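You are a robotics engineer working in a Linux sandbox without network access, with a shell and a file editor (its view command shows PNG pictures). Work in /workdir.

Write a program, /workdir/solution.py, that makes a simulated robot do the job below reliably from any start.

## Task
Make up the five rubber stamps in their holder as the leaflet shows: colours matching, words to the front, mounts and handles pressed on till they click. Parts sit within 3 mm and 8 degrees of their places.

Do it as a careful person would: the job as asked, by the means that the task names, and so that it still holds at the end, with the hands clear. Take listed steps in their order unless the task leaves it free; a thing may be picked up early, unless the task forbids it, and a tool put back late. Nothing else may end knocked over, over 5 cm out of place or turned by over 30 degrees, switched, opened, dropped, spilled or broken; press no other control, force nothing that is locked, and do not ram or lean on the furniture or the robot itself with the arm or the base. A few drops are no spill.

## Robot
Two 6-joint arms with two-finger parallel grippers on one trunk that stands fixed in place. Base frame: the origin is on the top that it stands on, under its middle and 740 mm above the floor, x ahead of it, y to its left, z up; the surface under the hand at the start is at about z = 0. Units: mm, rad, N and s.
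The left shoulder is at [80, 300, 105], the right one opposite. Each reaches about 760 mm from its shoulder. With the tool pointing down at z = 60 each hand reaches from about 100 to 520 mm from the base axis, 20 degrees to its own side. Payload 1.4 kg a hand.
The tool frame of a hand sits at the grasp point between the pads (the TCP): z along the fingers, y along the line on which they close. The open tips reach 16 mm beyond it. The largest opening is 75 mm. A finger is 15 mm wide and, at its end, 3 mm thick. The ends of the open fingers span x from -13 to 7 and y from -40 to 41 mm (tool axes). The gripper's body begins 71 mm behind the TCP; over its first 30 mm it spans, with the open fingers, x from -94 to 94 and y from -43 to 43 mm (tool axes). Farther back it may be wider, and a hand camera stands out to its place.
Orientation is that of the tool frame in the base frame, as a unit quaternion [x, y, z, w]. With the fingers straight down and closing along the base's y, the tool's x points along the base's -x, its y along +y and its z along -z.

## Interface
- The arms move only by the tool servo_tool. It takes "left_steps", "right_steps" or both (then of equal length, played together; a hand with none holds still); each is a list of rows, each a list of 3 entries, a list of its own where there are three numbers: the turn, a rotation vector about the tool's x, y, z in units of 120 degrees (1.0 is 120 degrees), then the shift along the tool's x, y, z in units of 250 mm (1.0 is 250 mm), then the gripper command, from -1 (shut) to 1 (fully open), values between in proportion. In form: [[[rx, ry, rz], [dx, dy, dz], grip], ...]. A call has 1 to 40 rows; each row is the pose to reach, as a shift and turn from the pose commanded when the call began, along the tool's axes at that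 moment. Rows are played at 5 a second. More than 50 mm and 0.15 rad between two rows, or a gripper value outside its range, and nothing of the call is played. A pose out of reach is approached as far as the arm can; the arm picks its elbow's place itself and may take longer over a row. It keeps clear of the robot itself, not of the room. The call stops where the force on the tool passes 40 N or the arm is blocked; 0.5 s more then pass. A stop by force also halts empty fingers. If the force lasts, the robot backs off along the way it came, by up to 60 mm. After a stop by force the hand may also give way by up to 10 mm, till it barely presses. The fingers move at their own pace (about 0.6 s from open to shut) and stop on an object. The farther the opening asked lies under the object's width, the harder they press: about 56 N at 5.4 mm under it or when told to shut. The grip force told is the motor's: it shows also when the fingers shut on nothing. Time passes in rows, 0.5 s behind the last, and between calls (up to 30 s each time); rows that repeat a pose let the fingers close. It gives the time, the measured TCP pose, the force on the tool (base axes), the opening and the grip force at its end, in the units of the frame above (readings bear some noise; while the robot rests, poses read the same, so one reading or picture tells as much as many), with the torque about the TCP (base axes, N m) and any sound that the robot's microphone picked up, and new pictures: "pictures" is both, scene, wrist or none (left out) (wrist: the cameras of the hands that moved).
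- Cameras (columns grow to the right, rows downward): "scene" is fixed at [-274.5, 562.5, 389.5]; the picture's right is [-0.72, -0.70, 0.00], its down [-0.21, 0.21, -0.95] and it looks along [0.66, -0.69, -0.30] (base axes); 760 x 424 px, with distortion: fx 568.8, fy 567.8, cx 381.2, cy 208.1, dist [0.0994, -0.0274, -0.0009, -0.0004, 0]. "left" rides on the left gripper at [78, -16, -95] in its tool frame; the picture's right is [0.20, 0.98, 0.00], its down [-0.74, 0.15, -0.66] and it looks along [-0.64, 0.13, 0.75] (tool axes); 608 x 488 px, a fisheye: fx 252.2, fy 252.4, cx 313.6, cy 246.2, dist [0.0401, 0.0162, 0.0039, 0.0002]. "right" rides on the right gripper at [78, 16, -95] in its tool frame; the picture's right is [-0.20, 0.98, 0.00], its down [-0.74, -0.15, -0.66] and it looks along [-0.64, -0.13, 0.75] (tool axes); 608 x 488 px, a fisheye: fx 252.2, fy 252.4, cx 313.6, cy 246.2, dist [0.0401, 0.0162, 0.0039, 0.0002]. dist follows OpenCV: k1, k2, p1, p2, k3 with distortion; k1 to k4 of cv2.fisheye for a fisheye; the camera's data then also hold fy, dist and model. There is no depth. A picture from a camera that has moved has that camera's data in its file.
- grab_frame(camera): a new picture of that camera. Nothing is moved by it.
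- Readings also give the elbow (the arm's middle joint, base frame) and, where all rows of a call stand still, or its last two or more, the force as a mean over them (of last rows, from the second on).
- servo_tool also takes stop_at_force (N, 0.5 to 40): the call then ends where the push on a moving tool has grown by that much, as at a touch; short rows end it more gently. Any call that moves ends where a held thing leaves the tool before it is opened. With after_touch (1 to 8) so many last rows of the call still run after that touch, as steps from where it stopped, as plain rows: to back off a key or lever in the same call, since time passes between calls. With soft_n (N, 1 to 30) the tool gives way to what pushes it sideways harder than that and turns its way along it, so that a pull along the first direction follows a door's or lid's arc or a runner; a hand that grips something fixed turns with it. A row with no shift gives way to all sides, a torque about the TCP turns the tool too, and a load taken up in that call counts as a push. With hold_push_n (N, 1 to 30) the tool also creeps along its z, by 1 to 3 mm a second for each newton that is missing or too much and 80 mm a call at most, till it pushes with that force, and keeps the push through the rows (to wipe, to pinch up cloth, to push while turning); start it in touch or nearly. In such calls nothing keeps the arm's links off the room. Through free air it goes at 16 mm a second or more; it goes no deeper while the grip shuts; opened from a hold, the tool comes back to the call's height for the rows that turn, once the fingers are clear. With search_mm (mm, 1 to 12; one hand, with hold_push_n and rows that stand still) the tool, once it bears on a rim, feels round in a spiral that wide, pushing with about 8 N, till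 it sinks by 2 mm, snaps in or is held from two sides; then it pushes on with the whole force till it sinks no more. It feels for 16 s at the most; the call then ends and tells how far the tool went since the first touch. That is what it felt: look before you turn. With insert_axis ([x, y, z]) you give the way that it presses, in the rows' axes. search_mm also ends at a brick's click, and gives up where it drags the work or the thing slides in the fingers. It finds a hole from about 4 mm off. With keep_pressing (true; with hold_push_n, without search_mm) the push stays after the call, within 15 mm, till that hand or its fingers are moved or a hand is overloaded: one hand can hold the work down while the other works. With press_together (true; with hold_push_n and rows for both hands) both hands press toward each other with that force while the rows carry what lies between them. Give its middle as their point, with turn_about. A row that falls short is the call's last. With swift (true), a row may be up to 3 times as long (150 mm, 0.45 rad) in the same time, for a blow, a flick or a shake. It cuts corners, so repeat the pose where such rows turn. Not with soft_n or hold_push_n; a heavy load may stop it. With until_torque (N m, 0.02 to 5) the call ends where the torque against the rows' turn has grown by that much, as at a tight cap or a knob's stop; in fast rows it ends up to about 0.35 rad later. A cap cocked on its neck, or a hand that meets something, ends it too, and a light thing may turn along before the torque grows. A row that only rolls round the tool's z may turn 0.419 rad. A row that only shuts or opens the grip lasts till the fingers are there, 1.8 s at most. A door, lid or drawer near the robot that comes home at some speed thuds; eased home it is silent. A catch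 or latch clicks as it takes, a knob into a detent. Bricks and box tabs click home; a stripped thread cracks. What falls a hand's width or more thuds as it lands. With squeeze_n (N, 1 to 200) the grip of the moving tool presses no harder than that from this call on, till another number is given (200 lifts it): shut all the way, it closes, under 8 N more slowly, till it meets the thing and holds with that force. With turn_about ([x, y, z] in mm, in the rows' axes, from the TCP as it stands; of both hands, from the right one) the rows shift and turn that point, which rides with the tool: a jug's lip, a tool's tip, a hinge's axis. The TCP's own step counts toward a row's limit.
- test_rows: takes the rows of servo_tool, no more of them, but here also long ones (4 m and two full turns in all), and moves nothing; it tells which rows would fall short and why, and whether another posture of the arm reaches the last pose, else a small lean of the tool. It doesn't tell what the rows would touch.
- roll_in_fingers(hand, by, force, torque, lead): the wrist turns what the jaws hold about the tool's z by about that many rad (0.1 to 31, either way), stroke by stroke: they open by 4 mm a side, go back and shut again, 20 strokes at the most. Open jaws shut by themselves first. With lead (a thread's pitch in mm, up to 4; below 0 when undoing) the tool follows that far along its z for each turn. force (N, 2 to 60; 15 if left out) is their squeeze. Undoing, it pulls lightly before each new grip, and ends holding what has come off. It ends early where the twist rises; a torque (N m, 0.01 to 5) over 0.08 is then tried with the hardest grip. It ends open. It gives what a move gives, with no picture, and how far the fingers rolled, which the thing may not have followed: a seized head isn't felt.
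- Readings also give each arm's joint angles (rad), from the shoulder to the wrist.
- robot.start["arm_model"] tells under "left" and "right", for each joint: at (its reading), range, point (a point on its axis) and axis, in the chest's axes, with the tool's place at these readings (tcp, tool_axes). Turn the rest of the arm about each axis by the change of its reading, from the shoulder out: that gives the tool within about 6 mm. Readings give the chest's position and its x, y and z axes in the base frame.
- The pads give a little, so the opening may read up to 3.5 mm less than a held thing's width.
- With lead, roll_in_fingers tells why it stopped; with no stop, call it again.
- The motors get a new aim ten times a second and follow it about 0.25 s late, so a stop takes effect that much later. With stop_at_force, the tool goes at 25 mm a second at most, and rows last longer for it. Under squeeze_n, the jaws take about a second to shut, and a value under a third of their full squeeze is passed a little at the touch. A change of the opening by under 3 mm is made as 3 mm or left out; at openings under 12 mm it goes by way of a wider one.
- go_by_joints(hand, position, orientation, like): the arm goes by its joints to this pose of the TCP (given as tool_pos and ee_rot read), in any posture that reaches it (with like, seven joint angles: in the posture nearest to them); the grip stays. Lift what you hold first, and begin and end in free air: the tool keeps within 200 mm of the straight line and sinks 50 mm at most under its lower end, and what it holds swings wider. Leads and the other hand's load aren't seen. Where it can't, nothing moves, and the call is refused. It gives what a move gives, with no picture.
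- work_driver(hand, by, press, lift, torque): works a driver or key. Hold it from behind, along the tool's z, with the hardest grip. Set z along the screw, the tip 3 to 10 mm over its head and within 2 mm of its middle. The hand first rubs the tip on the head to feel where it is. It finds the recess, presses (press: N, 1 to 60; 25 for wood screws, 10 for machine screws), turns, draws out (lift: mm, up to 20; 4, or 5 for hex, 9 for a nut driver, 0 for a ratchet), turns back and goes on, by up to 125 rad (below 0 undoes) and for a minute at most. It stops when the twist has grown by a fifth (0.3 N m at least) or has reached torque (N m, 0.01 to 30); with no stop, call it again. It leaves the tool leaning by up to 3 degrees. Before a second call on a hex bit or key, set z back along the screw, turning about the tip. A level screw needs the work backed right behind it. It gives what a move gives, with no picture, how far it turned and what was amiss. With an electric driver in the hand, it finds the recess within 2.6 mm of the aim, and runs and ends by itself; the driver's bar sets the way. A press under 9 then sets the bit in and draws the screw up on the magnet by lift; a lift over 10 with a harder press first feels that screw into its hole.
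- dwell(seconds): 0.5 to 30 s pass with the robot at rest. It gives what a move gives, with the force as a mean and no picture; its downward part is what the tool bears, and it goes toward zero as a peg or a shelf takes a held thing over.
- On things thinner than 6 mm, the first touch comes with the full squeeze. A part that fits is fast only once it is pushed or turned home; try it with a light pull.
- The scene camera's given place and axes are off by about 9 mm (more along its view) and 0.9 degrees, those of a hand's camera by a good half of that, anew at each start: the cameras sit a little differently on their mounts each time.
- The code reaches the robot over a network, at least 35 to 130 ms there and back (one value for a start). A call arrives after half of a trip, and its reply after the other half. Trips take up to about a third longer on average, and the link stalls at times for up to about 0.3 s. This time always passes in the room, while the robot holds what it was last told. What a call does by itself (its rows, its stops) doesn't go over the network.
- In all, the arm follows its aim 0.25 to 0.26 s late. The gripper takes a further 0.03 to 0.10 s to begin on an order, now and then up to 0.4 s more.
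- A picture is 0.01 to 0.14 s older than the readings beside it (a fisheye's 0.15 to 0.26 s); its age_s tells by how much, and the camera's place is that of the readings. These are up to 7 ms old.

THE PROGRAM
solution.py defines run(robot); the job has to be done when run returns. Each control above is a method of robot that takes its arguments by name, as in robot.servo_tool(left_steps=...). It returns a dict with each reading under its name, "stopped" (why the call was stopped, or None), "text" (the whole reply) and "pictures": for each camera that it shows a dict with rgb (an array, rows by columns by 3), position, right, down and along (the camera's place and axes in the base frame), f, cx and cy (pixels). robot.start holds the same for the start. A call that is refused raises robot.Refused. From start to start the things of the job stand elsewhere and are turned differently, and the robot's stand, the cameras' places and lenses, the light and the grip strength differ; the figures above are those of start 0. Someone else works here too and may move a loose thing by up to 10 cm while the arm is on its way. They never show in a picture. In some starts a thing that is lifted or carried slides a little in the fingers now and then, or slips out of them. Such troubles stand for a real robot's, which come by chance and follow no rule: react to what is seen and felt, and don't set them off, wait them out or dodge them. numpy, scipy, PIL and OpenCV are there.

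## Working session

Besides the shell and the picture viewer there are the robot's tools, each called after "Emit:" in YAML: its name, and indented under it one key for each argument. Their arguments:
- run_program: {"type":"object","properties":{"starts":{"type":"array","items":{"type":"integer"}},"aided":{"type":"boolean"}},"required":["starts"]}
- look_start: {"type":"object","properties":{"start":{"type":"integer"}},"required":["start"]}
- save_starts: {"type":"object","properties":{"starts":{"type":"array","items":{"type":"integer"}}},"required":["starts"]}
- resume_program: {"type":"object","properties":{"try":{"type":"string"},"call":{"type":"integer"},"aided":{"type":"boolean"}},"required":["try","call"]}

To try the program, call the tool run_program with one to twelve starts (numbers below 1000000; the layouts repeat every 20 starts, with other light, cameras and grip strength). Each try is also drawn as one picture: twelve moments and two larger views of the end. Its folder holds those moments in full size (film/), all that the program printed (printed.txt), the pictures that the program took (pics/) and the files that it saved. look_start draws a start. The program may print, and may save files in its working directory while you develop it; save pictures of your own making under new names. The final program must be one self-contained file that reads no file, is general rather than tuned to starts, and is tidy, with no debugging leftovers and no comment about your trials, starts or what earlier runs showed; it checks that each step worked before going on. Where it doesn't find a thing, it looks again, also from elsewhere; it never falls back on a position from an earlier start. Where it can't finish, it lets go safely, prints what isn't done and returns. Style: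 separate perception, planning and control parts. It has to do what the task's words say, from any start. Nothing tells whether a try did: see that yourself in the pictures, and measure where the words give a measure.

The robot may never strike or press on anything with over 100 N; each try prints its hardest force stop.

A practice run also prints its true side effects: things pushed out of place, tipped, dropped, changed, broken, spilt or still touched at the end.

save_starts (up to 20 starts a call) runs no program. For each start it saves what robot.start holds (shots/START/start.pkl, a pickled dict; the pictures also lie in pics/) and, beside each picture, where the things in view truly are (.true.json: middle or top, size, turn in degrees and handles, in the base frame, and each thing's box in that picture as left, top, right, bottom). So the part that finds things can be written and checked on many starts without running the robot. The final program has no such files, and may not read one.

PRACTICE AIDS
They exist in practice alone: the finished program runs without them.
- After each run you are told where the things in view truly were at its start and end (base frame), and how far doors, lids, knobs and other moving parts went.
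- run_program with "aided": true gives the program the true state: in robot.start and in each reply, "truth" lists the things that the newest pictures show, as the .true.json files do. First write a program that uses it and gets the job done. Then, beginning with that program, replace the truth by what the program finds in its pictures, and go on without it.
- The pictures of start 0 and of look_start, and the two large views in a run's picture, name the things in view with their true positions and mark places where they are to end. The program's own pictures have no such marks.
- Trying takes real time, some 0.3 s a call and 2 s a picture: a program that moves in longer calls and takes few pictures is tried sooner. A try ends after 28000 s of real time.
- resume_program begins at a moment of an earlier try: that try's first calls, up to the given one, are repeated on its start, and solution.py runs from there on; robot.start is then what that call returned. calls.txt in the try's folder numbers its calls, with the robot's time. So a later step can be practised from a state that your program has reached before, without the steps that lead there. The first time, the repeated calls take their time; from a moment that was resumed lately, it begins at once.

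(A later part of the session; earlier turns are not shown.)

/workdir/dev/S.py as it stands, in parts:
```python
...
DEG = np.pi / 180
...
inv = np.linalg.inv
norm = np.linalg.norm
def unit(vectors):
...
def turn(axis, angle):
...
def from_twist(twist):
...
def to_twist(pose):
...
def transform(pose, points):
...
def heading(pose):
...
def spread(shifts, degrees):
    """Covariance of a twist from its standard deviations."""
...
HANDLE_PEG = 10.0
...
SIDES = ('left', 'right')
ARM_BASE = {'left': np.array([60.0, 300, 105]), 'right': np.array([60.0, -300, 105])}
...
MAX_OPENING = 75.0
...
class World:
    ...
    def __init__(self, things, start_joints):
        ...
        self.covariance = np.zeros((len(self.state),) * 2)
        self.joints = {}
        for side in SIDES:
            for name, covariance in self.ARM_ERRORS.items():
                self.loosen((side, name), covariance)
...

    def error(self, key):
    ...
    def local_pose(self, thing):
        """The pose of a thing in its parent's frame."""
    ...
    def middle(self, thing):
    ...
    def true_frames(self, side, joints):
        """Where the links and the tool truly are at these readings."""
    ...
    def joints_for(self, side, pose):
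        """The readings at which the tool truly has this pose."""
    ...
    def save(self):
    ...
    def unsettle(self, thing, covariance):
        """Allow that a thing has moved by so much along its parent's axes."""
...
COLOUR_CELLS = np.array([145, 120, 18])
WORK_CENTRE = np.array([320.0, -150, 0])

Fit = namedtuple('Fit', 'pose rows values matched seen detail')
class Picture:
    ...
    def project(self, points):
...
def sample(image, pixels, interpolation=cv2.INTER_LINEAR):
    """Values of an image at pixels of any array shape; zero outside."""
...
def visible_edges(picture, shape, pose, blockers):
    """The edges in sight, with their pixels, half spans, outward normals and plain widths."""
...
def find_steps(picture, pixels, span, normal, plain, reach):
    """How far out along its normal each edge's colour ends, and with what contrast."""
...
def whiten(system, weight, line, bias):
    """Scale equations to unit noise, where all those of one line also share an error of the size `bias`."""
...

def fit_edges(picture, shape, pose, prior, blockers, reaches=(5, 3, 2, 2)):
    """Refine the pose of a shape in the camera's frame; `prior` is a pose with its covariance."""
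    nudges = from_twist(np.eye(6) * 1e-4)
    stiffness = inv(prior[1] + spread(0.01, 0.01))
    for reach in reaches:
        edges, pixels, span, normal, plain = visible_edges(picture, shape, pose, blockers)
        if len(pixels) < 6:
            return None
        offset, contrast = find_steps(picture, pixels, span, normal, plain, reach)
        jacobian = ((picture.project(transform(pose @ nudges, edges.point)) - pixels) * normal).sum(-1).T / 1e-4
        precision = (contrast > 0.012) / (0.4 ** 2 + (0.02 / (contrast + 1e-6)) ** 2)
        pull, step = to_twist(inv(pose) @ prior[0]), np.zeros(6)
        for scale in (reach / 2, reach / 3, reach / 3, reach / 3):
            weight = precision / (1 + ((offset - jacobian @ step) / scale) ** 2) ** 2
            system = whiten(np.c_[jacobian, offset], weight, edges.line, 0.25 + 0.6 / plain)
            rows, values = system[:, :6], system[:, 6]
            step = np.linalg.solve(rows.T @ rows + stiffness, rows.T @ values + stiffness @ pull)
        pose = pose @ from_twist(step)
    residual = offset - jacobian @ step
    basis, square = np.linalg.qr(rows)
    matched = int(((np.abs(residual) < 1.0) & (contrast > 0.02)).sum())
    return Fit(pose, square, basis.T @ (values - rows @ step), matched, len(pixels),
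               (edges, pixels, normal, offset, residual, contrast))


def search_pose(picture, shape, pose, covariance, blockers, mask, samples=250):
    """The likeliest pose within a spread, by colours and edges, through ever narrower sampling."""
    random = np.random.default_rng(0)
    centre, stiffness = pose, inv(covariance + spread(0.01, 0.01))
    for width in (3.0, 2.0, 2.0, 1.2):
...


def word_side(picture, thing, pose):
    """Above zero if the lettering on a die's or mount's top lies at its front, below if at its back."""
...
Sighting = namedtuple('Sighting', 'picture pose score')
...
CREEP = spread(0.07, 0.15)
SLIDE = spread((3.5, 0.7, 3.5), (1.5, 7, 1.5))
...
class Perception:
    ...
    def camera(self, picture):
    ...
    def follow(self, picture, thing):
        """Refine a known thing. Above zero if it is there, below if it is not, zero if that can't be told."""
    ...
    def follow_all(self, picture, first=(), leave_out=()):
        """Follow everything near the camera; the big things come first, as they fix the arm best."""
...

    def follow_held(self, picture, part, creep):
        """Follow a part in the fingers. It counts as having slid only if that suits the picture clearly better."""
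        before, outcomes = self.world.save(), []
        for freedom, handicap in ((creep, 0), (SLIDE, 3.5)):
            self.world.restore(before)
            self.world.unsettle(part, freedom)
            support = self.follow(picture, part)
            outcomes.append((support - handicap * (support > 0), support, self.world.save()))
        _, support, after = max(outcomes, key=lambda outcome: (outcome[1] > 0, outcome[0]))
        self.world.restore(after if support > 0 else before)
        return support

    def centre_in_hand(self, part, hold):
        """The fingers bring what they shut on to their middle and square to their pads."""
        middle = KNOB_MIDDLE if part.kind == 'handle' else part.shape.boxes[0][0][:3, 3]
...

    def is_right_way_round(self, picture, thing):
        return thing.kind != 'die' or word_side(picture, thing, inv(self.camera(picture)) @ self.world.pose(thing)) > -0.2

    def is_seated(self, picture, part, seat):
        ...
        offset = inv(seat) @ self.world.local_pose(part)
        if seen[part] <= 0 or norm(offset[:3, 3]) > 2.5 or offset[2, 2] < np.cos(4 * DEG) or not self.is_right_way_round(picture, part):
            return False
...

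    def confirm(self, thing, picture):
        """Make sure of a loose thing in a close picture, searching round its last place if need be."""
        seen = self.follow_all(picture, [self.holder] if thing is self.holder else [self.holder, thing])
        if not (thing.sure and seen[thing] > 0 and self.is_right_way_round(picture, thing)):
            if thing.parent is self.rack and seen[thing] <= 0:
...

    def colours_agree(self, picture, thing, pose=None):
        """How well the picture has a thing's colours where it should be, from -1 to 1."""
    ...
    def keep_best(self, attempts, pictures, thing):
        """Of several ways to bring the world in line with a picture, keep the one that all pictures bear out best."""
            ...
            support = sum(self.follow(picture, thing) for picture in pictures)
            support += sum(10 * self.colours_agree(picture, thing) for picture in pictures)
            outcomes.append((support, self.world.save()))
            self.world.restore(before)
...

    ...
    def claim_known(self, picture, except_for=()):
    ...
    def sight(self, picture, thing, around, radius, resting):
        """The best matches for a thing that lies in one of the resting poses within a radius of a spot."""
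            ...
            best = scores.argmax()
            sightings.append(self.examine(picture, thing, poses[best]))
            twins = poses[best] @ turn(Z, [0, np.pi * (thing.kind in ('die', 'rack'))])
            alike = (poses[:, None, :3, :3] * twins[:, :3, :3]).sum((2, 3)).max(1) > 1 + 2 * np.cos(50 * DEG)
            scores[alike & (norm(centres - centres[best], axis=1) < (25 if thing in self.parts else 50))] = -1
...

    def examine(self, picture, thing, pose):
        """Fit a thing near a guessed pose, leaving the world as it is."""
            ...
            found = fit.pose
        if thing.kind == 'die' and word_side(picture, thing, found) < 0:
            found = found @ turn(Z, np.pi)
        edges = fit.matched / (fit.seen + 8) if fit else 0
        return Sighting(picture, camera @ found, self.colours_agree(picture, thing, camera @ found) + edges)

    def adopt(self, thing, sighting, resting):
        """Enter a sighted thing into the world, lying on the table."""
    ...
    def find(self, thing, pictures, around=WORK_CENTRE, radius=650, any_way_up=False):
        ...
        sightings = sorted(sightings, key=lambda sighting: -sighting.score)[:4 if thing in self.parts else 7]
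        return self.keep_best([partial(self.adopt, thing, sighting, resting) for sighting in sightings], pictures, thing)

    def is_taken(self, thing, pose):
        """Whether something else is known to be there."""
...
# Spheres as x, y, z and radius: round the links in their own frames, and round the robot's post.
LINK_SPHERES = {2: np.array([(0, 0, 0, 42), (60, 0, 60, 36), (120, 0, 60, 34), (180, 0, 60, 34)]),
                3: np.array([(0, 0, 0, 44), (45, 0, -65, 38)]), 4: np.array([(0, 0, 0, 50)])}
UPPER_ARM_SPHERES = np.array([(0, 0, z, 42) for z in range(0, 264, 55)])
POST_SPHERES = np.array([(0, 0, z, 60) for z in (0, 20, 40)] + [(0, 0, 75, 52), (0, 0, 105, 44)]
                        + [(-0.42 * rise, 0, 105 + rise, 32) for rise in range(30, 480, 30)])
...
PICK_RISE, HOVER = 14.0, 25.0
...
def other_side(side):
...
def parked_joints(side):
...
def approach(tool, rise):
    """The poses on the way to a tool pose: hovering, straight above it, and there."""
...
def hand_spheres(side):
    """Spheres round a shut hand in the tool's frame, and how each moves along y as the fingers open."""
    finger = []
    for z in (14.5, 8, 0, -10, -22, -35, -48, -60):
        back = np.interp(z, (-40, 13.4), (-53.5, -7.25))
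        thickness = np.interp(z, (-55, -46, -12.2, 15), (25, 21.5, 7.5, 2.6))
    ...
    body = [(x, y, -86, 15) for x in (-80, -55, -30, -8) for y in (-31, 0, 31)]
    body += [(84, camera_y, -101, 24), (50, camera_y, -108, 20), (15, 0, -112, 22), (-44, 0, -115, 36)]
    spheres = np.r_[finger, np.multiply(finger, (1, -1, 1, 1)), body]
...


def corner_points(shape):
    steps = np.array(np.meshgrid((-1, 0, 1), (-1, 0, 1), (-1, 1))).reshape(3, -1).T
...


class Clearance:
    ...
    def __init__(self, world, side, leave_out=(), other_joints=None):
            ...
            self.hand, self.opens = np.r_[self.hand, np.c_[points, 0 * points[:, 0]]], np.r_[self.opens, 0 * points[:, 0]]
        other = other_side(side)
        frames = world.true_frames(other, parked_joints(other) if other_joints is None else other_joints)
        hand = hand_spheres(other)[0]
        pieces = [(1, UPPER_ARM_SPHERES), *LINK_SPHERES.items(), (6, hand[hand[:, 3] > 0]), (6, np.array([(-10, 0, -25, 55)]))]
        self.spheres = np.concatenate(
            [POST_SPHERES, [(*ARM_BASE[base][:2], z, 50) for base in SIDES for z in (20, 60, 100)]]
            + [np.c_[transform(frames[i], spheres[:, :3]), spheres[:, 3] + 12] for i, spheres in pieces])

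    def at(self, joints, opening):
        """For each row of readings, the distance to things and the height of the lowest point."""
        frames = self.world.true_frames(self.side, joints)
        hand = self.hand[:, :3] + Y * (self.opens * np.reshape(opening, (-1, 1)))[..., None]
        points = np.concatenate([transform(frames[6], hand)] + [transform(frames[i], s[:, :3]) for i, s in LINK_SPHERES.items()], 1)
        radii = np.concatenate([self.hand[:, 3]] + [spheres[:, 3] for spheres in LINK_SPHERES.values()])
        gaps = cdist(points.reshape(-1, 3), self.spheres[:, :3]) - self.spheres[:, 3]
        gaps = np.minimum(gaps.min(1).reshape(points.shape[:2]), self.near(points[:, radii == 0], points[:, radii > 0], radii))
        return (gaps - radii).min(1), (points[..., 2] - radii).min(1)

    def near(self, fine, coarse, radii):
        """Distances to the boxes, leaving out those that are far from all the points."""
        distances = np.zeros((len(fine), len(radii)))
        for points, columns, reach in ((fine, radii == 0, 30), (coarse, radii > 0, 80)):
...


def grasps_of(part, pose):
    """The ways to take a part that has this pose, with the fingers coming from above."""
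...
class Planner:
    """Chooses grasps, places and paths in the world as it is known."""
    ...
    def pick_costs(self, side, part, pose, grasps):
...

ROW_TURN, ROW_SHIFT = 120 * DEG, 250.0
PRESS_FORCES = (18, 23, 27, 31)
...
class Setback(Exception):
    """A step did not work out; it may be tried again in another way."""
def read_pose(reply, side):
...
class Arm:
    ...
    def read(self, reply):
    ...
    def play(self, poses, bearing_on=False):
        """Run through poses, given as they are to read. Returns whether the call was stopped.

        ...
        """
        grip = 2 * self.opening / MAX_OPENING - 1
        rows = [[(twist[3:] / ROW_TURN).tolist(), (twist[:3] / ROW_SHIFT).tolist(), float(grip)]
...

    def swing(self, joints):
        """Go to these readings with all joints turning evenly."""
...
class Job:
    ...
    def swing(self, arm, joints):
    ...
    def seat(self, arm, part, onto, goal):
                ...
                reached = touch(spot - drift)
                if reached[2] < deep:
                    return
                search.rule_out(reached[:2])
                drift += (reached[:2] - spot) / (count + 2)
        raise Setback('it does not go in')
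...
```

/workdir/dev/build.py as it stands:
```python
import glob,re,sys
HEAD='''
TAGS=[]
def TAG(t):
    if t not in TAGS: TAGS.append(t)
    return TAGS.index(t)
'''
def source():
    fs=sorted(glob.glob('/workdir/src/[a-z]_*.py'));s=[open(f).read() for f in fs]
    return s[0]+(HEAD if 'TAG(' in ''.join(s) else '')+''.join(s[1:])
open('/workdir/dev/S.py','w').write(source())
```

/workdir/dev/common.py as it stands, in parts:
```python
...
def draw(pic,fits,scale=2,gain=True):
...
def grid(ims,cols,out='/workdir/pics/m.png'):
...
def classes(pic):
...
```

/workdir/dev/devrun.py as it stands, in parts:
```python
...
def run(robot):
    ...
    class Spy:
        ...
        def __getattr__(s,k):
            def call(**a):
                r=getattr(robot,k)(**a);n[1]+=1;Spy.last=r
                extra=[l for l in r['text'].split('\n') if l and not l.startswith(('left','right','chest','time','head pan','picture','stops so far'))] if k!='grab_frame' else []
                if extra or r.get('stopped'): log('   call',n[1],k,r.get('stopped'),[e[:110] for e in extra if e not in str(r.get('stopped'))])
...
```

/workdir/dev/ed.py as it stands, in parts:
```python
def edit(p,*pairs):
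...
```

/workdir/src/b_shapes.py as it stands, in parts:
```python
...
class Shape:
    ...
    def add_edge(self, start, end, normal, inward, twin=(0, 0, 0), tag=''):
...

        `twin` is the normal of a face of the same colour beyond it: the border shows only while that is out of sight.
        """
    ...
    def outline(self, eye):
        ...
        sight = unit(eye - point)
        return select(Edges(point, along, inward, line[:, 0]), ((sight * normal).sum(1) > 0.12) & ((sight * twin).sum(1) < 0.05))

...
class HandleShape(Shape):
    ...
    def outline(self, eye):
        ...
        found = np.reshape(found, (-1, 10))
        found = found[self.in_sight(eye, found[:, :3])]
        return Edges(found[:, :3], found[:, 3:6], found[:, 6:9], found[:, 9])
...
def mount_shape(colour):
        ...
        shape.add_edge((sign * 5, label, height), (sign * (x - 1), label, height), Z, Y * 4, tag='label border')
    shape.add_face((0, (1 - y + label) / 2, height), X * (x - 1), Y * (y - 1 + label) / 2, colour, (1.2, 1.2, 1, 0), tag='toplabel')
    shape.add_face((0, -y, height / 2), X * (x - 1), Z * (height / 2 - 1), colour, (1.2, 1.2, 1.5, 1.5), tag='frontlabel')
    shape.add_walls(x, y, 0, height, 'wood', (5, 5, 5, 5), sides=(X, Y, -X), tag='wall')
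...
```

```bash
cd /workdir; cat > /tmp/e2.py <<'EOF'
import sys,re; sys.path.insert(0,'/workdir/dev')
from ed import *
edit('b_shapes',("((sight * twin).sum(1) < 0.05))","((sight * twin).sum(1) < 0.33))"),("the border shows only while that is out of sight.","the border shows only while little of that is in sight."))
edit('g_planning',
('''LINK_SPHERES = {2: np.array([(0, 0, 0, 42), (60, 0, 60, 36), (120, 0, 60, 34), (180, 0, 60, 34)]),
                3: np.array([(0, 0, 0, 44), (45, 0, -65, 38)]), 4: np.array([(0, 0, 0, 50)])}
UPPER_ARM_SPHERES = np.array([(0, 0, z, 42) for z in range(0, 264, 55)])''',
'''LINK_SPHERES = {2: np.array([(0, 0, 0, 48), (55, 0, 55, 48), (120, 0, 60, 38), (180, 0, 60, 38)]),
                3: np.array([(5, 0, 5, 50), (35, 0, -45, 42), (72, 0, -70, 46)]), 4: np.array([(0, 0, 0, 52)])}
UPPER_ARM_SPHERES = np.array([(0, 0, z, 46) for z in range(0, 264, 55)])'''),
("    for z in (14.5, 8, 0, -10, -22, -35, -48, -60):","    for z in (14.5, 8, 0, -10, -22, -35, -48, -60, -72):"),
("np.interp(z, (-40, 13.4), (-53.5, -7.25))","np.interp(z, (-72, -40, 13.4), (-80, -53.5, -7.25))"),
("body += [(84, camera_y, -101, 24),","body += [(84, camera_y, -104, 27),"))
between('g_planning',"        other = other_side(side)\n","    def near(",'''        other = other_side(side)
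        joints = parked_joints(other) if other_joints is None else other_joints
        self.true_body, self.read_body = (body_spheres(other, frames(other, joints)) for frames in (world.true_frames, link_frames))

    def at(self, joints, opening):
        """For each row of readings, the distance to things and the height of the lowest point.

        The robot keeps clear of itself by its readings, so that distance is reckoned both ways.
        """
        hand = self.hand[:, :3] + Y * (self.opens * np.reshape(opening, (-1, 1)))[..., None]
        radii = np.concatenate([self.hand[:, 3]] + [spheres[:, 3] for spheres in LINK_SPHERES.values()])
        gaps = []
        for frames, body in ((link_frames(self.side, joints), self.read_body), (self.world.true_frames(self.side, joints), self.true_body)):
            points = np.concatenate([transform(frames[6], hand)] + [transform(frames[i], s[:, :3]) for i, s in LINK_SPHERES.items()], 1)
            gaps.append((cdist(points.reshape(-1, 3), body[:, :3]) - body[:, 3]).min(1).reshape(points.shape[:2]))
        gap = (np.min(gaps + [self.near(points[:, radii == 0], points[:, radii > 0], radii)], axis=0) - radii).min(1)
        for barred in self.world.barred[self.side]:
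            gap = np.minimum(gap, 100 * norm((joints - barred) * (1, 1, 1, 0.5, 0.5, 0.2), axis=1) - 20)
        return gap, (points[..., 2] - radii).min(1)

''')
edit('g_planning',('''def corner_points(shape):''','''def body_spheres(side, frames):
    """Spheres round the robot's post, both bases and one arm whose links have these frames."""
    hand = hand_spheres(side)[0]
    pieces = [(1, UPPER_ARM_SPHERES), *LINK_SPHERES.items(), (6, hand[hand[:, 3] > 0]), (6, np.array([(-10, 0, -25, 55)]))]
    return np.concatenate([POST_SPHERES, [(*ARM_BASE[base][:2], z, 50) for base in SIDES for z in (20, 60, 100)]]
                          + [np.c_[transform(frames[i], spheres[:, :3]), spheres[:, 3] + 12] for i, spheres in pieces])


def corner_points(shape):'''))
edit('d_world',("        self.joints = {}\n","        self.joints = {}\n        self.barred = {side: [] for side in SIDES}\n"))
between('h_control',"        grip = 2 * self.opening","    def swing(",'''        if len(poses) > MAX_ROWS:
            return self.play(poses[:MAX_ROWS], True) or self.play(poses[MAX_ROWS:], bearing_on)
        grip = 2 * self.opening / MAX_OPENING - 1
        rows = [[(twist[3:] / ROW_TURN).tolist(), (twist[:3] / ROW_SHIFT).tolist(), float(grip)]
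                for twist in to_twist(inv(self.aim) @ np.array(poses))]
        try:
            reply = self.robot.servo_tool(**{f'{self.side}_steps': rows})
        except self.robot.Refused as refusal:
            raise Setback(f'a move was refused: {refusal}') from None
        short = re.search(r'out of reach.*?row (\\d+)', reply['text'])
        self.aim = poses[-1] if bearing_on and not (reply['stopped'] or short) else read_pose(reply, self.side)
        self.read(reply)
        if short:
            self.world.barred[self.side].append(inverse(self.side, poses[int(short[1]) - 1]))
            raise Setback('the arm does not get there')
        return bool(reply['stopped'])

''')
edit('h_control',("ROW_TURN, ROW_SHIFT = 120 * DEG, 250.0","ROW_TURN, ROW_SHIFT, MAX_ROWS = 120 * DEG, 250.0, 40"))
edit('/workdir/dev/devrun.py',("if l and not l.startswith(('left','right',","if l and not l.startswith(('left_','right_','right joints','left joints',"))
EOF
python /tmp/e2.py; python dev/build.py; cd dev; cat > t24.py <<'EOF'
from replay import *
for run in sys.argv[1:]:
  prev=None
  for L in looks(run):
    if not L['tag'].startswith('check_hold') or L['part']==prev: prev=L['part'] if L['tag'].startswith('check_hold') else None;continue
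    prev=L['part']
    w,P,by,pic=take(L);t=by[L['part']];sv=w.save();p0=w.local_pose(t);out=[]
    for fr in (CREEP,SLIDE):
        w.restore(sv);w.unsettle(t,fr);s=P.follow(pic,t);f=pic.fits[t]
        d=w.local_pose(t)@inv(p0);m=centre_of(t.shape)
        out.append('%d/%d %s %s'%(f.matched,f.seen,(transform(w.local_pose(t),m)-transform(p0,m)).round(1),(to_twist(d)[3:]/DEG).round(1)))
    print(L['i'],L['side'][0],L['part'],' | '.join(out))
EOF
python t24.py 015_start8 015_start1
```

```text
16 r blue die 40/42 [ 0.3 -0.1 -0.4] [-0.  -0.1 -0.1] | 42/42 [ 0.5 -0.  -0.8] [-0.3 -0.6 -0.2]
22 l red die 29/29 [ 0.1 -0.1 -0.7] [ 0.4 -0.   0.1] | 29/29 [ 0.5 -0.3 -1.5] [0.7 0.2 0.2]
28 r green die 23/23 [-0.4  0.1  0.1] [ 0.  -0.1 -0.2] | 23/23 [-0.9 -0.   0.8] [ 0.2 -0.8 -0.2]
34 r yellow die 27/30 [ 0.1 -0.1 -0.2] [-0.  -0.1  0.1] | 29/30 [ 0.9 -0.1 -0.4] [-0.1 -4.1 -0.1]
40 l white die 21/25 [1.4 0.  0.3] [-0.   0.  -0.1] | 25/26 [2.1 0.  0.2] [-0.2  3.7 -0.1]
43 r white die 20/20 [-0.   0.  -0.5] [-0.2 -0.1  0.4] | 20/20 [ 0.2 -0.  -0.9] [-0.1 -0.3  0.5]
49 r blue mount 31/38 [1.2 0.1 0.1] [ 0.2 -0.1 -0.1] | 32/38 [ 1.6  0.2 -0.4] [ 0.5  0.  -0.1]
54 r blue mount 55/56 [-0.  -0.1 -0. ] [-0.1 -0.   0.2] | 55/56 [-0.  -0.1 -0. ] [-0.1 -0.   0.2]
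60 r red mount 49/64 [ 0.2  0.1 -0.4] [ 0.  -0.1 -0.5] | 57/63 [ 2.3  0.3 -2.9] [0.4 0.5 0.2]
67 r red mount 57/65 [ 0.3 -0.  -0.3] [ 0.3 -0.2 -0.2] | 65/66 [ 2.4  0.3 -2.7] [0.1 0.4 0. ]
74 r green mount 52/55 [0.3 0.  0. ] [-0.  -0.2  0.2] | 54/55 [ 0.2 -0.  -0. ] [ 0.2 -0.9  0.4]
80 r yellow mount 51/54 [-0.3  0.1  0.3] [0.3 0.8 0. ] | 48/52 [-0.3  0.1  0.3] [0.5 1.6 0. ]
86 r white mount 40/46 [0.4 0.  0.2] [ 0.5  0.  -0.4] | 41/46 [ 0.3 -0.   0.2] [ 0.9 -0.  -0.1]
91 r blue handle 31/38 [ 0.7 -0.1 -0.3] [ 0.7 -0.2 -0.1] | 35/40 [ 1.8  0.2 -2.1] [ 1.1 -1.5 -0.1]
96 r red handle 32/37 [-0.1  0.2 -0.2] [ 0.1 -0.2 -0. ] | 33/39 [ 0.3  0.3 -0.8] [ 0.1 -1.1 -0. ]
101 r green handle 29/38 [0.3 0.3 0.1] [ 1.  -0.  -0.1] | 28/38 [0.3 0.4 0.1] [ 1.3 -0.2 -0.2]
106 r yellow handle 23/37 [ 0.6 -0.4 -0.2] [ 0.1 -0.2 -0. ] | 29/40 [ 5.3  0.8 -6.1] [ 0.4 -5.7 -0.1]
114 r white handle 19/37 [0. 0. 0.] [ 0. -0.  0.] | 26/40 [ 2.9  0.4 -4.3] [-0.  -3.2  0. ]
28 r red die 32/37 [ 0.7 -0.  -0. ] [-0.1 -0.   0.1] | 34/37 [ 1.1  0.  -0.5] [-0.3  0.2 -0.1]
34 r green die 23/23 [-0.   0.1  0.7] [ 0.   0.  -0.1] | 23/23 [-0.4  0.   1.3] [ 0.  -0.4 -0.1]
40 r yellow die 30/30 [ 0.8  0.  -0.4] [ 0.1 -0.1  0.1] | 31/31 [ 1.   0.1 -0.8] [0.1 0.1 0.1]
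61 r green mount 49/54 [0.1 0.1 0. ] [-0.2 -0.1  0.3] | 51/54 [-0.6 -0.2  0.7] [ 0.1 -0.9  0.5]
67 r yellow mount 51/58 [ 0.1  0.2 -0.1] [-0.   0.  -0.3] | 53/58 [ 0.5  0.3 -0.4] [-0.5  0.4 -0.7]
72 r green handle 35/41 [ 1.3  0.3 -0.5] [ 0.  -0.2 -0. ] | 36/40 [ 2.5  0.5 -2.2] [ 0.1 -0.7 -0. ]
77 r yellow handle 32/40 [-0.  -0.8 -0.2] [ 2.5 -0.1  0. ] | 35/40 [ 0.8 -0.6 -1.5] [ 3.2 -0.8  0. ]
```

```bash
cd /workdir/dev; cat > t25.py <<'EOF'
from replay import *
from zoom import zoom
from collections import defaultdict
ims=[]
for run in sys.argv[1:]:
  prev=None
  for L in looks(run):
    if not L['tag'].startswith('check_hold') or L['part']==prev: prev=L['part'] if L['tag'].startswith('check_hold') else None;continue
    prev=L['part']
    if 'handle' not in prev: continue
    w,P,by,pic=take(L);t=by[L['part']];w.unsettle(t,CREEP);P.follow(pic,t);f=pic.fits[t]
    e,px,n,off,res,c=f.detail;d=defaultdict(list)
    for z,r,cc in zip(e.point[:,2],res,c):
        if cc>.02: d[int(z//4*4)].append(r)
    print(L['i'],L['part'],' '.join('%d:%s'%(k,np.round(v,1)) for k,v in sorted(d.items())))
    if L['i'] in (91,106,114,72): ims.append(zoom(pic,w,[t],w.middle(t),(130,110),5))
grid(ims,2)
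EOF
python t25.py 015_start8 015_start1
```

```text
91 blue handle 0:[-1.7 -1.2 -1.2] 8:[1.  0.2 0.1 0.1 0.3 0.3 0.2 0.1 0.4] 12:[ 0.6  0.5  0.2  0.2 -0.4 -0. ] 20:[0.6 0.9] 24:[0.3 0.1] 28:[0.4 2.7] 32:[0.3 0.4] 36:[0.4 0.3] 40:[0.8 0.4] 52:[0.2 0.5 1.  0.2 1.  1. ]
96 red handle 0:[-2.  -1.3 -1.4] 8:[ 0.7  0.2 -0.1 -0.1  0.1  0.3  0.2  0.   0.1] 12:[ 0.6  0.2  0.2  0.3 -0.4  0.4] 20:[0.4] 24:[-0.1  0.4] 28:[2.3 0.6] 32:[0.1 0.4] 36:[0.2 0.3] 40:[ 0.3 -0.5] 52:[-0.   0.5 -0.   0.1  0.7  0.5  0.1]
101 green handle 0:[-1.6 -1.1 -1.1] 8:[1.  0.4 0.1 0.1 0.2 0.2 0.1 0.1 0.3] 12:[ 0.4  0.3 -0.3 -1.6 -1.3 -1. ] 20:[-0.   0.4] 24:[-1.6  1.7] 28:[-0.4 -0.1] 32:[-1.2 -0.7] 36:[0.2 1.6] 40:[ 0.3 -0.4] 52:[ 0.9  0.6 -0.1 -0.7 -0.1  0.2 -0.   0.5]
106 yellow handle 0:[-2.2 -1.5 -0.8] 8:[ 0.4  0.2 -0.1 -0.5 -0.1  2.2  2.   1.6  0.9] 12:[2.3 0.2 0.5 0.4 2.1 2.2] 20:[0.1] 24:[-1.1  0.4] 28:[0.6 0.2] 32:[0.2 0.5] 36:[1.5 0.2] 40:[1.6 0.6] 52:[0.4 0.2 0.  0.4 0.9 1.5]
114 white handle 0:[-2.2 -1.7 -0.6] 8:[ 0.4  0.1  0.1 -0.   0.3  1.8  1.7  1.3  1. ] 12:[2.  0.3 0.1 0.2 1.9 2.1] 20:[-0.2] 24:[-1. -0.] 28:[1.1] 32:[0.3 0.1] 36:[2.  0.2] 40:[2.2 0.5] 52:[-1.8  1.2  0.6  2.  -2.4 -0.3  0.7]
72 green handle 0:[-0.7 -0.3  0.6] 8:[ 0.6  0.1  0.4  0.4  0.5  0.4 -0.1 -0.1  0.5] 12:[ 0.3  0.5 -0.8 -0.6 -0.4  0. ] 20:[0.1 2.1] 24:[0.5 0.8] 32:[0.2] 36:[0.6 0.6] 40:[ 0.6  0.6  0.6  0.5 -1.4  0.4] 52:[1.2 0.9 0.8 0.5 0.6 0.6 0.6]
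77 yellow handle 0:[-1.6 -0.3 -0.5] 8:[-0.3  0.5  0.6  0.6  1.   0.3  0.5 -0.3  0.2] 12:[ 0.3  1.   1.   1.1 -0.3 -0.1] 20:[0.1] 24:[0.5 1.2] 28:[-0.5] 32:[0.3] 36:[ 0.4 -0.8] 40:[ 0.5  0.1  0.  -0.  -0.1  0.5] 52:[0.2 0.  0.1 0.1 0.6 0.7]
```

View /workdir/pics/m.png

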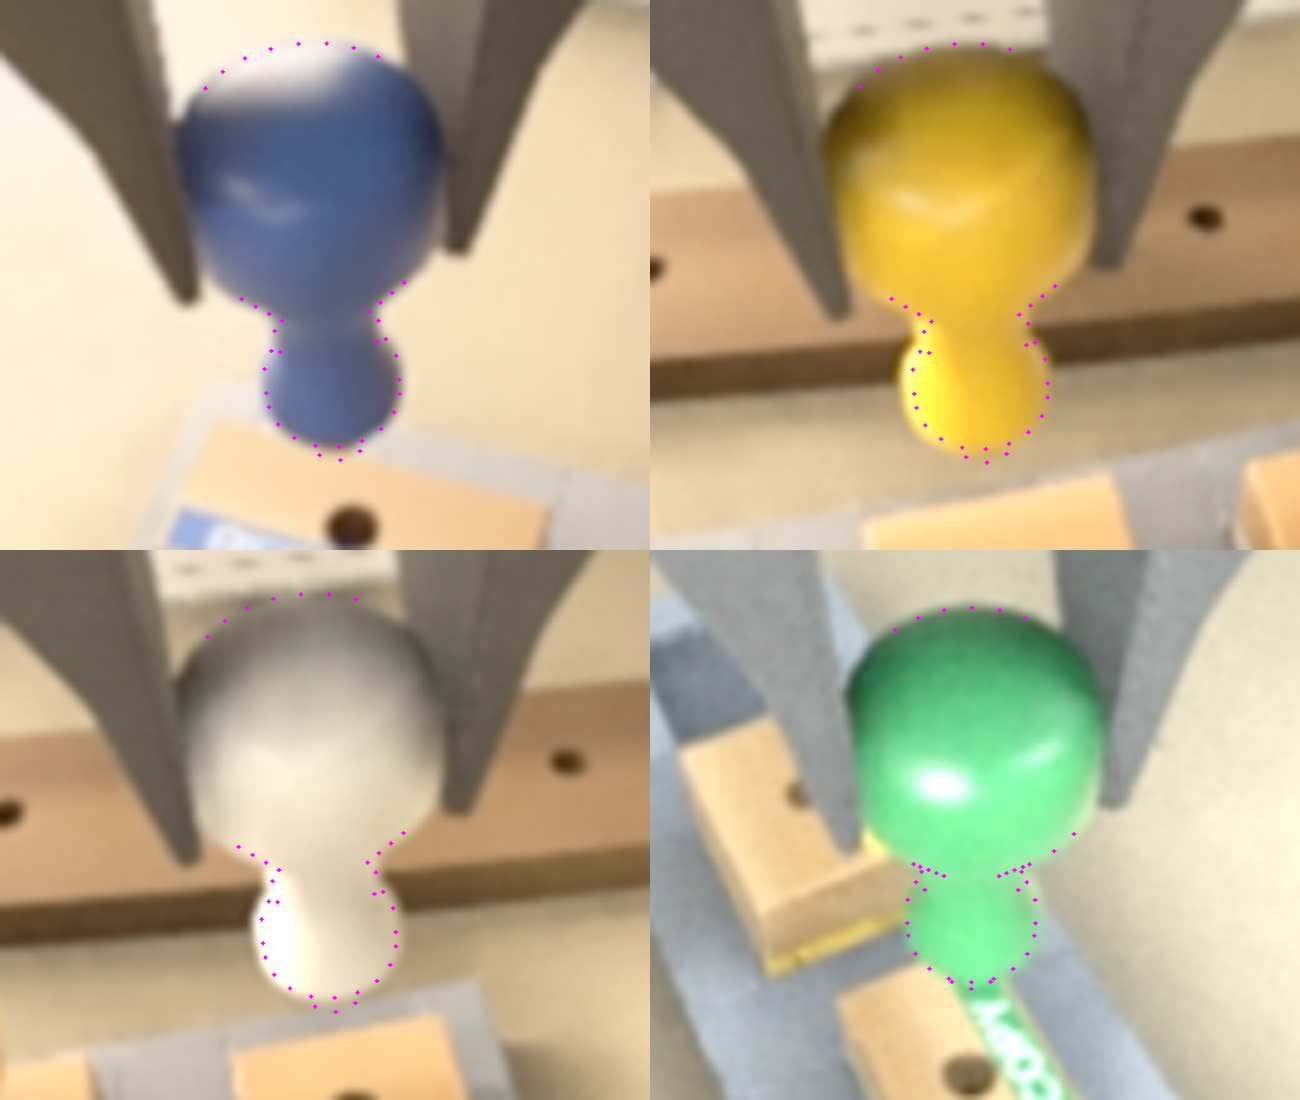

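```bash
cd /workdir; cat > /tmp/e3.py <<'EOF'
import sys,re; sys.path.insert(0,'/workdir/dev')
from ed import *
between('e_vision','def fit_edges','def search_pose','''def fit_edges(picture, shape, pose, prior, blockers, reaches=(5, 3, 2, 2)):
    """Refine the pose of a shape in the camera's frame; `prior` is a pose with its covariance.

    Blur and glare make a thing look swollen or shrunk all round; that is fitted too, and then left aside.
    """
    nudges = from_twist(np.eye(6) * 1e-4)
    stiffness = inv(prior[1] + spread(0.01, 0.01))
    for reach in reaches:
        edges, pixels, span, normal, plain = visible_edges(picture, shape, pose, blockers)
        if len(pixels) < 6:
            return None
        offset, contrast = find_steps(picture, pixels, span, normal, plain, reach)
        jacobian = ((picture.project(transform(pose @ nudges, edges.point)) - pixels) * normal).sum(-1).T / 1e-4
        precision = (contrast > 0.012) / (0.4 ** 2 + (0.02 / (contrast + 1e-6)) ** 2)
        pull, residual = to_twist(inv(pose) @ prior[0]), offset
        for scale in (reach / 2, reach / 3, reach / 3, reach / 3):
            weight = precision / (1 + (residual / scale) ** 2) ** 2
            system = whiten(np.c_[np.ones(len(offset)), jacobian, offset], weight, edges.line, 0.25 + 0.6 / plain)
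            square = np.linalg.qr(np.r_[np.eye(1, 8) / SWELLING, system], mode='r')
            rows, values = square[1:7, 1:7], square[1:7, 7]
            step = np.linalg.solve(rows.T @ rows + stiffness, rows.T @ values + stiffness @ pull)
            residual = offset - jacobian @ step - (square[0, 7] - square[0, 1:7] @ step) / square[0, 0]
        pose = pose @ from_twist(step)
    matched = int(((np.abs(residual) < 1.0) & (contrast > 0.02)).sum())
    return Fit(pose, rows, values - rows @ step, matched, len(pixels),
               (edges, pixels, normal, offset, residual, contrast))


''')
edit('e_vision',("WORK_CENTRE = ","SWELLING = 0.4\nWORK_CENTRE = "))
edit('b_shapes',("found = found[self.in_sight(eye, found[:, :3])]","found = found[self.in_sight(eye, found[:, :3]) & ((found[:, 2] > HANDLE_PEG - 0.1) | (abs(unit(eye)[2]) < 0.6))]"))
EOF
python /tmp/e3.py; python dev/build.py; cd dev; python t24.py 015_start8 015_start1 | grep -E "handle|mount"; cat > t26.py <<'EOF'
from replay import *
for run in sys.argv[1:]:
 Ls=[L for L in looks(run) if L['tag'].startswith('check')][::5]
 for g in (1,1.6,2.2):
  A=[];M=[]
  for L in Ls:
    w,P,by,pic=take(L);raw=data_of(L)['rgb'].astype('f4');lum=raw.mean(2);pic.rgb=cv2.GaussianBlur(160*(raw/160)**g,(0,0),.6);t=by['holder'];P.follow_all(pic,[t])
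    for t,f in pic.fits.items():
        if not f or f.matched<.6*f.seen: continue
        e,px,n,off,res,c=f.detail;d=np.log(sample(lum,px-2.5*n)+5)-np.log(sample(lum,px+2.5*n)+5);k=(np.abs(off)<1.5)&(c>.03)
        A+=list(zip(d[k],off[k]));M.append((f.matched,f.seen))
  A=np.array(A);print(run,g,len(A),'slope,icpt',np.polyfit(np.clip(A[:,0],-1,1),A[:,1],1),'sd',A[:,1].std().round(3),np.sum(M,0))
EOF
python t26.py 015_start8 015_start1
```

```text
49 r blue mount 31/38 [1.1 0.1 0.2] [ 0.2 -0.1 -0.2] | 32/38 [ 1.9  0.2 -0.7] [ 0.5 -0.  -0.1]
54 r blue mount 55/56 [-0.1 -0.1  0.1] [-0.1 -0.   0.2] | 55/56 [-0.1 -0.1  0.1] [-0.  -0.1  0.3]
60 r red mount 54/64 [ 0.2  0.1 -0.4] [ 0.1 -0.2 -0.5] | 63/63 [ 2.7  0.3 -3.5] [0.6 0.1 0.3]
67 r red mount 57/65 [ 0.3 -0.  -0.3] [ 0.2 -0.2 -0.2] | 64/66 [ 2.6  0.3 -3. ] [ 0.1  0.2 -0.1]
74 r green mount 53/55 [ 0.3 -0.  -0. ] [ 0.1 -0.2  0.2] | 52/54 [ 0.7  0.  -0.6] [ 0.2 -1.1  0.4]
80 r yellow mount 53/54 [-0.5  0.1  0.6] [0.3 0.7 0. ] | 51/52 [-0.9  0.   1.4] [0.4 1.5 0. ]
86 r white mount 39/47 [0.5 0.  0. ] [ 0.4 -0.  -0.5] | 39/46 [ 1.   0.1 -0.6] [ 0.9  0.1 -0.3]
91 r blue handle 32/35 [ 0.4 -0.  -0.1] [ 0.8 -0.1 -0.1] | 34/37 [ 1.6  0.2 -1.8] [ 1.  -1.  -0.1]
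96 r red handle 32/34 [-0.2  0.2 -0.1] [-0.  -0.1  0. ] | 33/34 [-0.2  0.2 -0.1] [ 0.  -0.2 -0. ]
101 r green handle 29/35 [0.3 0.3 0.1] [ 1.   0.1 -0.1] | 29/35 [0.3 0.4 0.1] [ 1.4  0.3 -0.2]
106 r yellow handle 28/34 [0.3 0.2 0.1] [-0.1 -0.4  0. ] | 29/35 [ 1.1  0.3 -0.9] [ 0.  -1.4 -0. ]
114 r white handle 23/34 [-0.1 -0.2 -0.2] [-0.5 -0.3  0.1] | 27/36 [ 1.4  0.4 -2.3] [ 0.7 -1.9 -0.1]
61 r green mount 49/54 [ 0.2  0.1 -0.1] [-0.2 -0.2  0.3] | 51/54 [-0.2 -0.1  0.2] [ 0.2 -1.3  0.5]
67 r yellow mount 54/58 [ 0.1  0.1 -0.1] [-0.  -0.1 -0.3] | 54/58 [ 0.8  0.4 -0.9] [-0.4  0.2 -0.8]
72 r green handle 31/38 [ 1.   0.2 -0.2] [ 0.1 -0.1 -0. ] | 30/37 [ 2.3  0.4 -1.9] [ 0.2 -0.6 -0. ]
77 r yellow handle 35/38 [-0.3 -1.   0.1] [ 2.8 -0.   0. ] | 35/38 [ 0.  -0.8 -0.4] [ 3.2 -0.4  0. ]
015_start8 1 6170 slope,icpt [0.1  0.05] sd 0.476 [5982 6938]
015_start8 1.6 6281 slope,icpt [-0.08  0.07] sd 0.487 [6018 6952]
015_start8 2.2 6160 slope,icpt [-0.22  0.08] sd 0.507 [5865 6859]
015_start1 1 1921 slope,icpt [0.12 0.04] sd 0.47 [1858 2089]
015_start1 1.6 1948 slope,icpt [-0.02  0.03] sd 0.473 [1859 2089]
015_start1 2.2 1928 slope,icpt [-0.14  0.02] sd 0.487 [1825 2074]
```

```bash
cd /workdir/dev; cat > t27.py <<'EOF'
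from replay import *
from collections import defaultdict
for i,L in get('015_start8',(60,67,86,49,80)).items():
    w,P,by,pic=take(L);t=by[L['part']];w.unsettle(t,CREEP);P.follow(pic,t);f=pic.fits[t]
    e,px,n,off,res,c=f.detail;d=defaultdict(list)
    for l,r in zip(e.line,off): d[t.shape.tags[int(l)]].append(r)
    print(i,L['part'],'; '.join('%s %.1f/%.1f n%d'%(k,np.median(v),np.std(v),len(v)) for k,v in d.items()))
EOF
python t27.py
```

```text
49 blue mount top l 1.0/0.2 n4; top r -0.1/0.0 n3; top u -0.1/0.1 n4; label border 0.1/0.3 n10; toplabel l -1.6/0.0 n1; toplabel r 1.4/0.0 n1; toplabel d -0.2/0.2 n3; hole 0.2/0.8 n12
60 red mount top u -0.2/0.2 n10; label border -0.2/0.1 n6; toplabel d 0.3/0.2 n9; frontlabel l 1.8/0.1 n3; frontlabel r 1.9/0.1 n3; frontlabel d -0.4/0.4 n12; frontlabel u -1.1/0.0 n9; hole 0.3/0.1 n12
67 red mount top u 0.0/0.3 n10; label border -0.0/0.1 n5; toplabel d 0.3/0.2 n9; frontlabel l 2.0/0.1 n4; frontlabel r 1.6/0.2 n4; frontlabel d -0.3/0.2 n12; frontlabel u -0.9/0.0 n9; hole 0.2/0.1 n12
80 yellow mount top l -0.8/0.1 n4; top r 0.2/0.1 n4; label border 0.3/0.0 n6; toplabel l -0.8/0.0 n1; toplabel r 0.2/0.0 n3; wallx l 0.2/0.1 n4; wallx r 0.3/0.1 n4; wallx d -0.2/0.3 n9; wallx u 1.0/0.3 n7; hole 0.6/0.6 n12
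86 white mount top u -0.2/0.6 n6; label border -0.6/0.1 n2; toplabel d -0.1/0.2 n6; frontlabel l -0.5/0.1 n4; frontlabel r 0.0/0.3 n3; frontlabel d 1.3/0.6 n8; frontlabel u -0.8/0.0 n6; hole 0.2/0.3 n12
```

```bash
cd /workdir; cat > /tmp/e4.py <<'EOF'
import sys,re; sys.path.insert(0,'/workdir/dev')
from ed import *
edit('b_shapes',("(1.2, 1.2, 1, 0), tag='toplabel')","(0, 0, 1, 0), tag='toplabel')"),
("Z * (height / 2 - 1), colour, (1.2, 1.2, 1.5, 1.5)","Z * (height / 2 - 1.5), colour, (0, 0, 1.5, 1.5)"))
between('f_perception','    def follow_held','    def centre_in_hand','''    def follow_held(self, picture, part, creep):
        """Follow a part in the fingers. It counts as having slid only if that suits the picture far better."""
        before = self.world.save()
        self.world.unsettle(part, creep)
        firm, unslid = self.follow(picture, part), self.world.save()
        self.world.restore(before)
        self.world.unsettle(part, SLIDE)
        slid = self.follow(picture, part)
        if slid > 0 and (firm <= 0 or firm < slid / 2 - 2):
            return slid
        self.world.restore(unslid)
        return firm

''')
edit('f_perception',('''            support += sum(10 * self.colours_agree(picture, thing) for picture in pictures)
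''','''            support += sum(10 * self.colours_agree(picture, thing) + 3 * self.lettering(picture, thing) for picture in pictures)
'''),
('''    def is_right_way_round(self, picture, thing):
        return thing.kind != 'die' or word_side(picture, thing, inv(self.camera(picture)) @ self.world.pose(thing)) > -0.2
''','''    def lettering(self, picture, thing):
        """For an upright die: above zero if its word is seen at its front, below if at its back."""
        pose = self.world.pose(thing)
        if thing.kind != 'die' or pose[2, 2] < 0.9:
            return 0.0
        return float(np.clip(word_side(picture, thing, inv(self.camera(picture)) @ pose), -2, 2))
'''),
("or not self.is_right_way_round(picture, part):","or self.lettering(picture, part) < -0.2:"),
("and self.is_right_way_round(picture, thing)):","and self.lettering(picture, thing) > -0.2):"),
('''            sightings.append(self.examine(picture, thing, poses[best]))
            twins = poses[best] @ turn(Z, [0, np.pi * (thing.kind in ('die', 'rack'))])
''','''            twins = poses[best] @ turn(Z, np.arange(0, 360, {'die': 90, 'rack': 180}.get(thing.kind, 360)) * DEG)
            guesses = twins[:2] if thing.kind == 'die' and poses[best][2, 2] > 0.9 else twins[:1]
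            sightings.append(max((self.examine(picture, thing, guess) for guess in guesses), key=lambda sighting: sighting.score))
'''),
('''        if thing.kind == 'die' and word_side(picture, thing, found) < 0:
            found = found @ turn(Z, np.pi)
        edges = fit.matched / (fit.seen + 8) if fit else 0
        return Sighting(picture, camera @ found, self.colours_agree(picture, thing, camera @ found) + edges)
''','''        word = word_side(picture, thing, found) if thing.kind == 'die' and pose[2, 2] > 0.9 else 0
        if word < 0:
            found = found @ turn(Z, np.pi)
        score = (fit.matched / (fit.seen + 8) if fit else 0) + 0.1 * min(abs(word), 2)
        return Sighting(picture, camera @ found, self.colours_agree(picture, thing, camera @ found) + score)
'''),
('''        return self.keep_best([partial(self.adopt, thing, sighting, resting) for sighting in sightings], pictures, thing)
''','''        attempts = [partial(self.adopt, thing, sighting, resting) for sighting in sightings]
        return self.keep_best(attempts + [lambda: None] * thing.known, pictures, thing)
'''))
edit('i_job',("""                if reached[2] < deep:
                    return
""","""                if reached[2] < deep:
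                    return
                deep = max(deep, reached[2] - 3.5)
"""))
EOF
python /tmp/e4.py; python dev/build.py; cd dev; python t24.py 015_start8 | grep -E "mount"; python t21.py | tail -8;  cat > t28.py <<'EOF'
from replay import *
Ls=[L for L in looks('015_start1') if L['part']=='red mount'];print([L['i'] for L in Ls])
w,P,by=restore(get('015_start1',[Ls[-1]['i']+1])[Ls[-1]['i']+1]);t=by['red mount'];pl=Planner(w);pose=w.pose(t);print(pose[:3,3],heading(pose)/DEG,w.error(('right','base')),w.error(('right','joints'))/DEG)
g=grasps_of(t,pose);tools=pose@g.hold;room=joint_room(w.joints_for('right',approach(tools,PICK_RISE)))
for k in np.argsort(-room.min(0))[:6]: print(room[:,k],g.width[k],g.cost[k],np.arccos(-tools[k,2,2])/DEG,w.joints_for('right',approach(tools[k],PICK_RISE))[1]/DEG,pl.pick_costs('right',t,pose,select(g,[k])))
EOF
python t28.py
```

```text
49 r blue mount 31/36 [1.2 0.1 0.1] [ 0.1 -0.1 -0.1] | 32/36 [ 2.   0.2 -0.8] [ 0.3  0.  -0.1]
54 r blue mount 53/54 [-0.1 -0.1  0.1] [-0.  -0.   0.2] | 53/54 [-0.2 -0.1  0.2] [ 0.  -0.1  0.2]
60 r red mount 57/58 [ 0.2  0.1 -0.4] [ 0.1 -0.2 -0.4] | 58/58 [ 1.2  0.3 -1.6] [-0.3 -0.4 -0.8]
67 r red mount 59/59 [ 0.3 -0.  -0.2] [ 0.2 -0.2 -0.2] | 59/59 [ 1.2  0.1 -1.4] [ 0.1 -0.4 -0.3]
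74 r green mount 48/51 [ 0.4  0.1 -0.1] [-0.1 -0.1  0. ] | 50/51 [ 1.1  0.2 -1. ] [-0.2 -0.3  0.2]
80 r yellow mount 48/50 [-0.5  0.1  0.7] [0.2 0.7 0. ] | 47/48 [-0.9 -0.   1.5] [0.3 1.7 0.1]
86 r white mount 35/40 [0.5 0.1 0. ] [ 0.2 -0.1  0.2] | 34/40 [ 1.4  0.2 -1.1] [0.6 0.4 0.1]
43 [292.45 217.18  -0.03] 5.336591073241972 False
{'white die': 12.8, 'leaflet': -3.799999999999999} 3.3774185180664062
True [292.36 216.98  -0.03] 5.4449614588111706 [27, 1, 1, 27]
gap (array([-6.77]), array([62.07])) [ -5.27   2.36 114.27  67.55  91.17 -57.82]
44 [294.62 215.03  -0.  ] -84.36708889151055 True
{'white die': 3.400000000000002, 'rack': 11.399999999999999, 'blue die': 19.6, 'red handle': 15.400000000000002, 'yellow handle': 9.600000000000001} -0.7371988892555237
True [357.73 107.81   0.  ] -37.60714261460254 [10, 2, 11, 2, 2]
gap (array([24.05]), array([43.56])) [-26.39   6.11 114.48  64.62  91.37  54.93]
[57]
[ 823.42 -348.54   -0.  ] -85.17452744461974 [18.67  1.82 -6.88 -0.   -0.   -0.  ] [-0.35  0.02 -0.07  4.48 -1.31 -2.64]
[-1. -1. -1.] 50.0 1.150514343704287e-10 0.0001595323520916041 [nan nan nan nan nan nan] [inf]
[-1. -1. -1.] 50.0 0.6400003993061083 0.0001595323520916041 [nan nan nan nan nan nan] [inf]
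[-1. -1. -1.] 50.0 0.6400003993061083 0.0001595323520916041 [nan nan nan nan nan nan] [inf]
[-1. -1. -1.] 50.0 2.560001596879279 0.0001595323520916041 [nan nan nan nan nan nan] [inf]
[-1. -1. -1.] 50.0 2.560001596879279 0.0001595323520916041 [nan nan nan nan nan nan] [inf]
[-1. -1. -1.] 50.0 1.150514343704287e-10 7.0000000018089334 [nan nan nan nan nan nan] [inf]
```

```bash
cd /workdir/dev; cat > t29.py <<'EOF'
from replay import *
ims=[]
for i,L in get(sys.argv[1],map(int,sys.argv[2:])).items():
    w,P,by,pic=take(L);t=by[L['part']];print(i,t.name,t.known and w.pose(t)[:3,3],t.known and heading(w.pose(t))/DEG,t.sure,'cam',P.camera(pic)[:3,3])
    print({k.name:round(v) for k,v in P.follow_all(pic,[by['holder'],t]).items() if v})
    P.claim_known(pic,[t]);rest=resting_poses(t.kind,t.colour)[:None if t.tumbled else 1]
    for s in P.sight(pic,t,w.middle(t),160,rest):
        sv=w.save();P.adopt(t,s,rest);print('  ',s.pose[:3,3].round(),round(heading(s.pose)/DEG),'score %.2f'%s.score,'taken',P.is_taken(t,s.pose),'follow %.1f'%P.follow(pic,t),'col %.2f'%P.colours_agree(pic,t),'let %.1f'%P.lettering(pic,t));w.restore(sv)
    print(P.confirm(t,pic),w.pose(t)[:3,3]);P.follow(pic,t)
    ims+=[cv2.resize(draw(pic,[f for f in [pic.fits.get(t)] if f]),(760,475),interpolation=cv2.INTER_AREA),cv2.resize(classes(pic),(760,475),interpolation=cv2.INTER_NEAREST)]
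grid(ims,2)
EOF
python t29.py 015_start1 44 57
```

```text
44 white die [294.62 215.03  -0.  ] -84.36708889151055 True cam [270.78 293.51 152.32]
{'white die': 3, 'rack': 11, 'blue die': 20, 'red handle': 15, 'yellow handle': 10}
   [415. 188.  -0.] -127 score 1.28 taken False follow -7.2 col 0.89 let 0.0
   [357. 107.  -0.] -43 score 1.27 taken False follow 1.0 col 0.83 let 0.5
   [370.  79.   0.] -161 score 1.18 taken False follow -6.0 col 0.80 let 0.2
   [434. 210.  -0.] -36 score 1.40 taken False follow 0.4 col 0.89 let 0.1
True [294.3  214.94  -0.  ]
57 red mount [ 659.09 -317.92   -0.  ] -64.14762658705392 False cam [ 524.65 -312.22  124.57]
{'red mount': -33, 'blue mount': -29}
   [ 793. -312.    4.] -49 score 1.16 taken False follow -3.4 col 0.48 let 0.0
   [ 821. -348.    6.] -85 score 1.24 taken False follow 3.0 col 0.37 let 0.0
   [ 801. -307.    0.] -33 score 1.11 taken False follow -6.4 col 0.61 let 0.0
True [ 822.94 -348.6    -0.  ]
```

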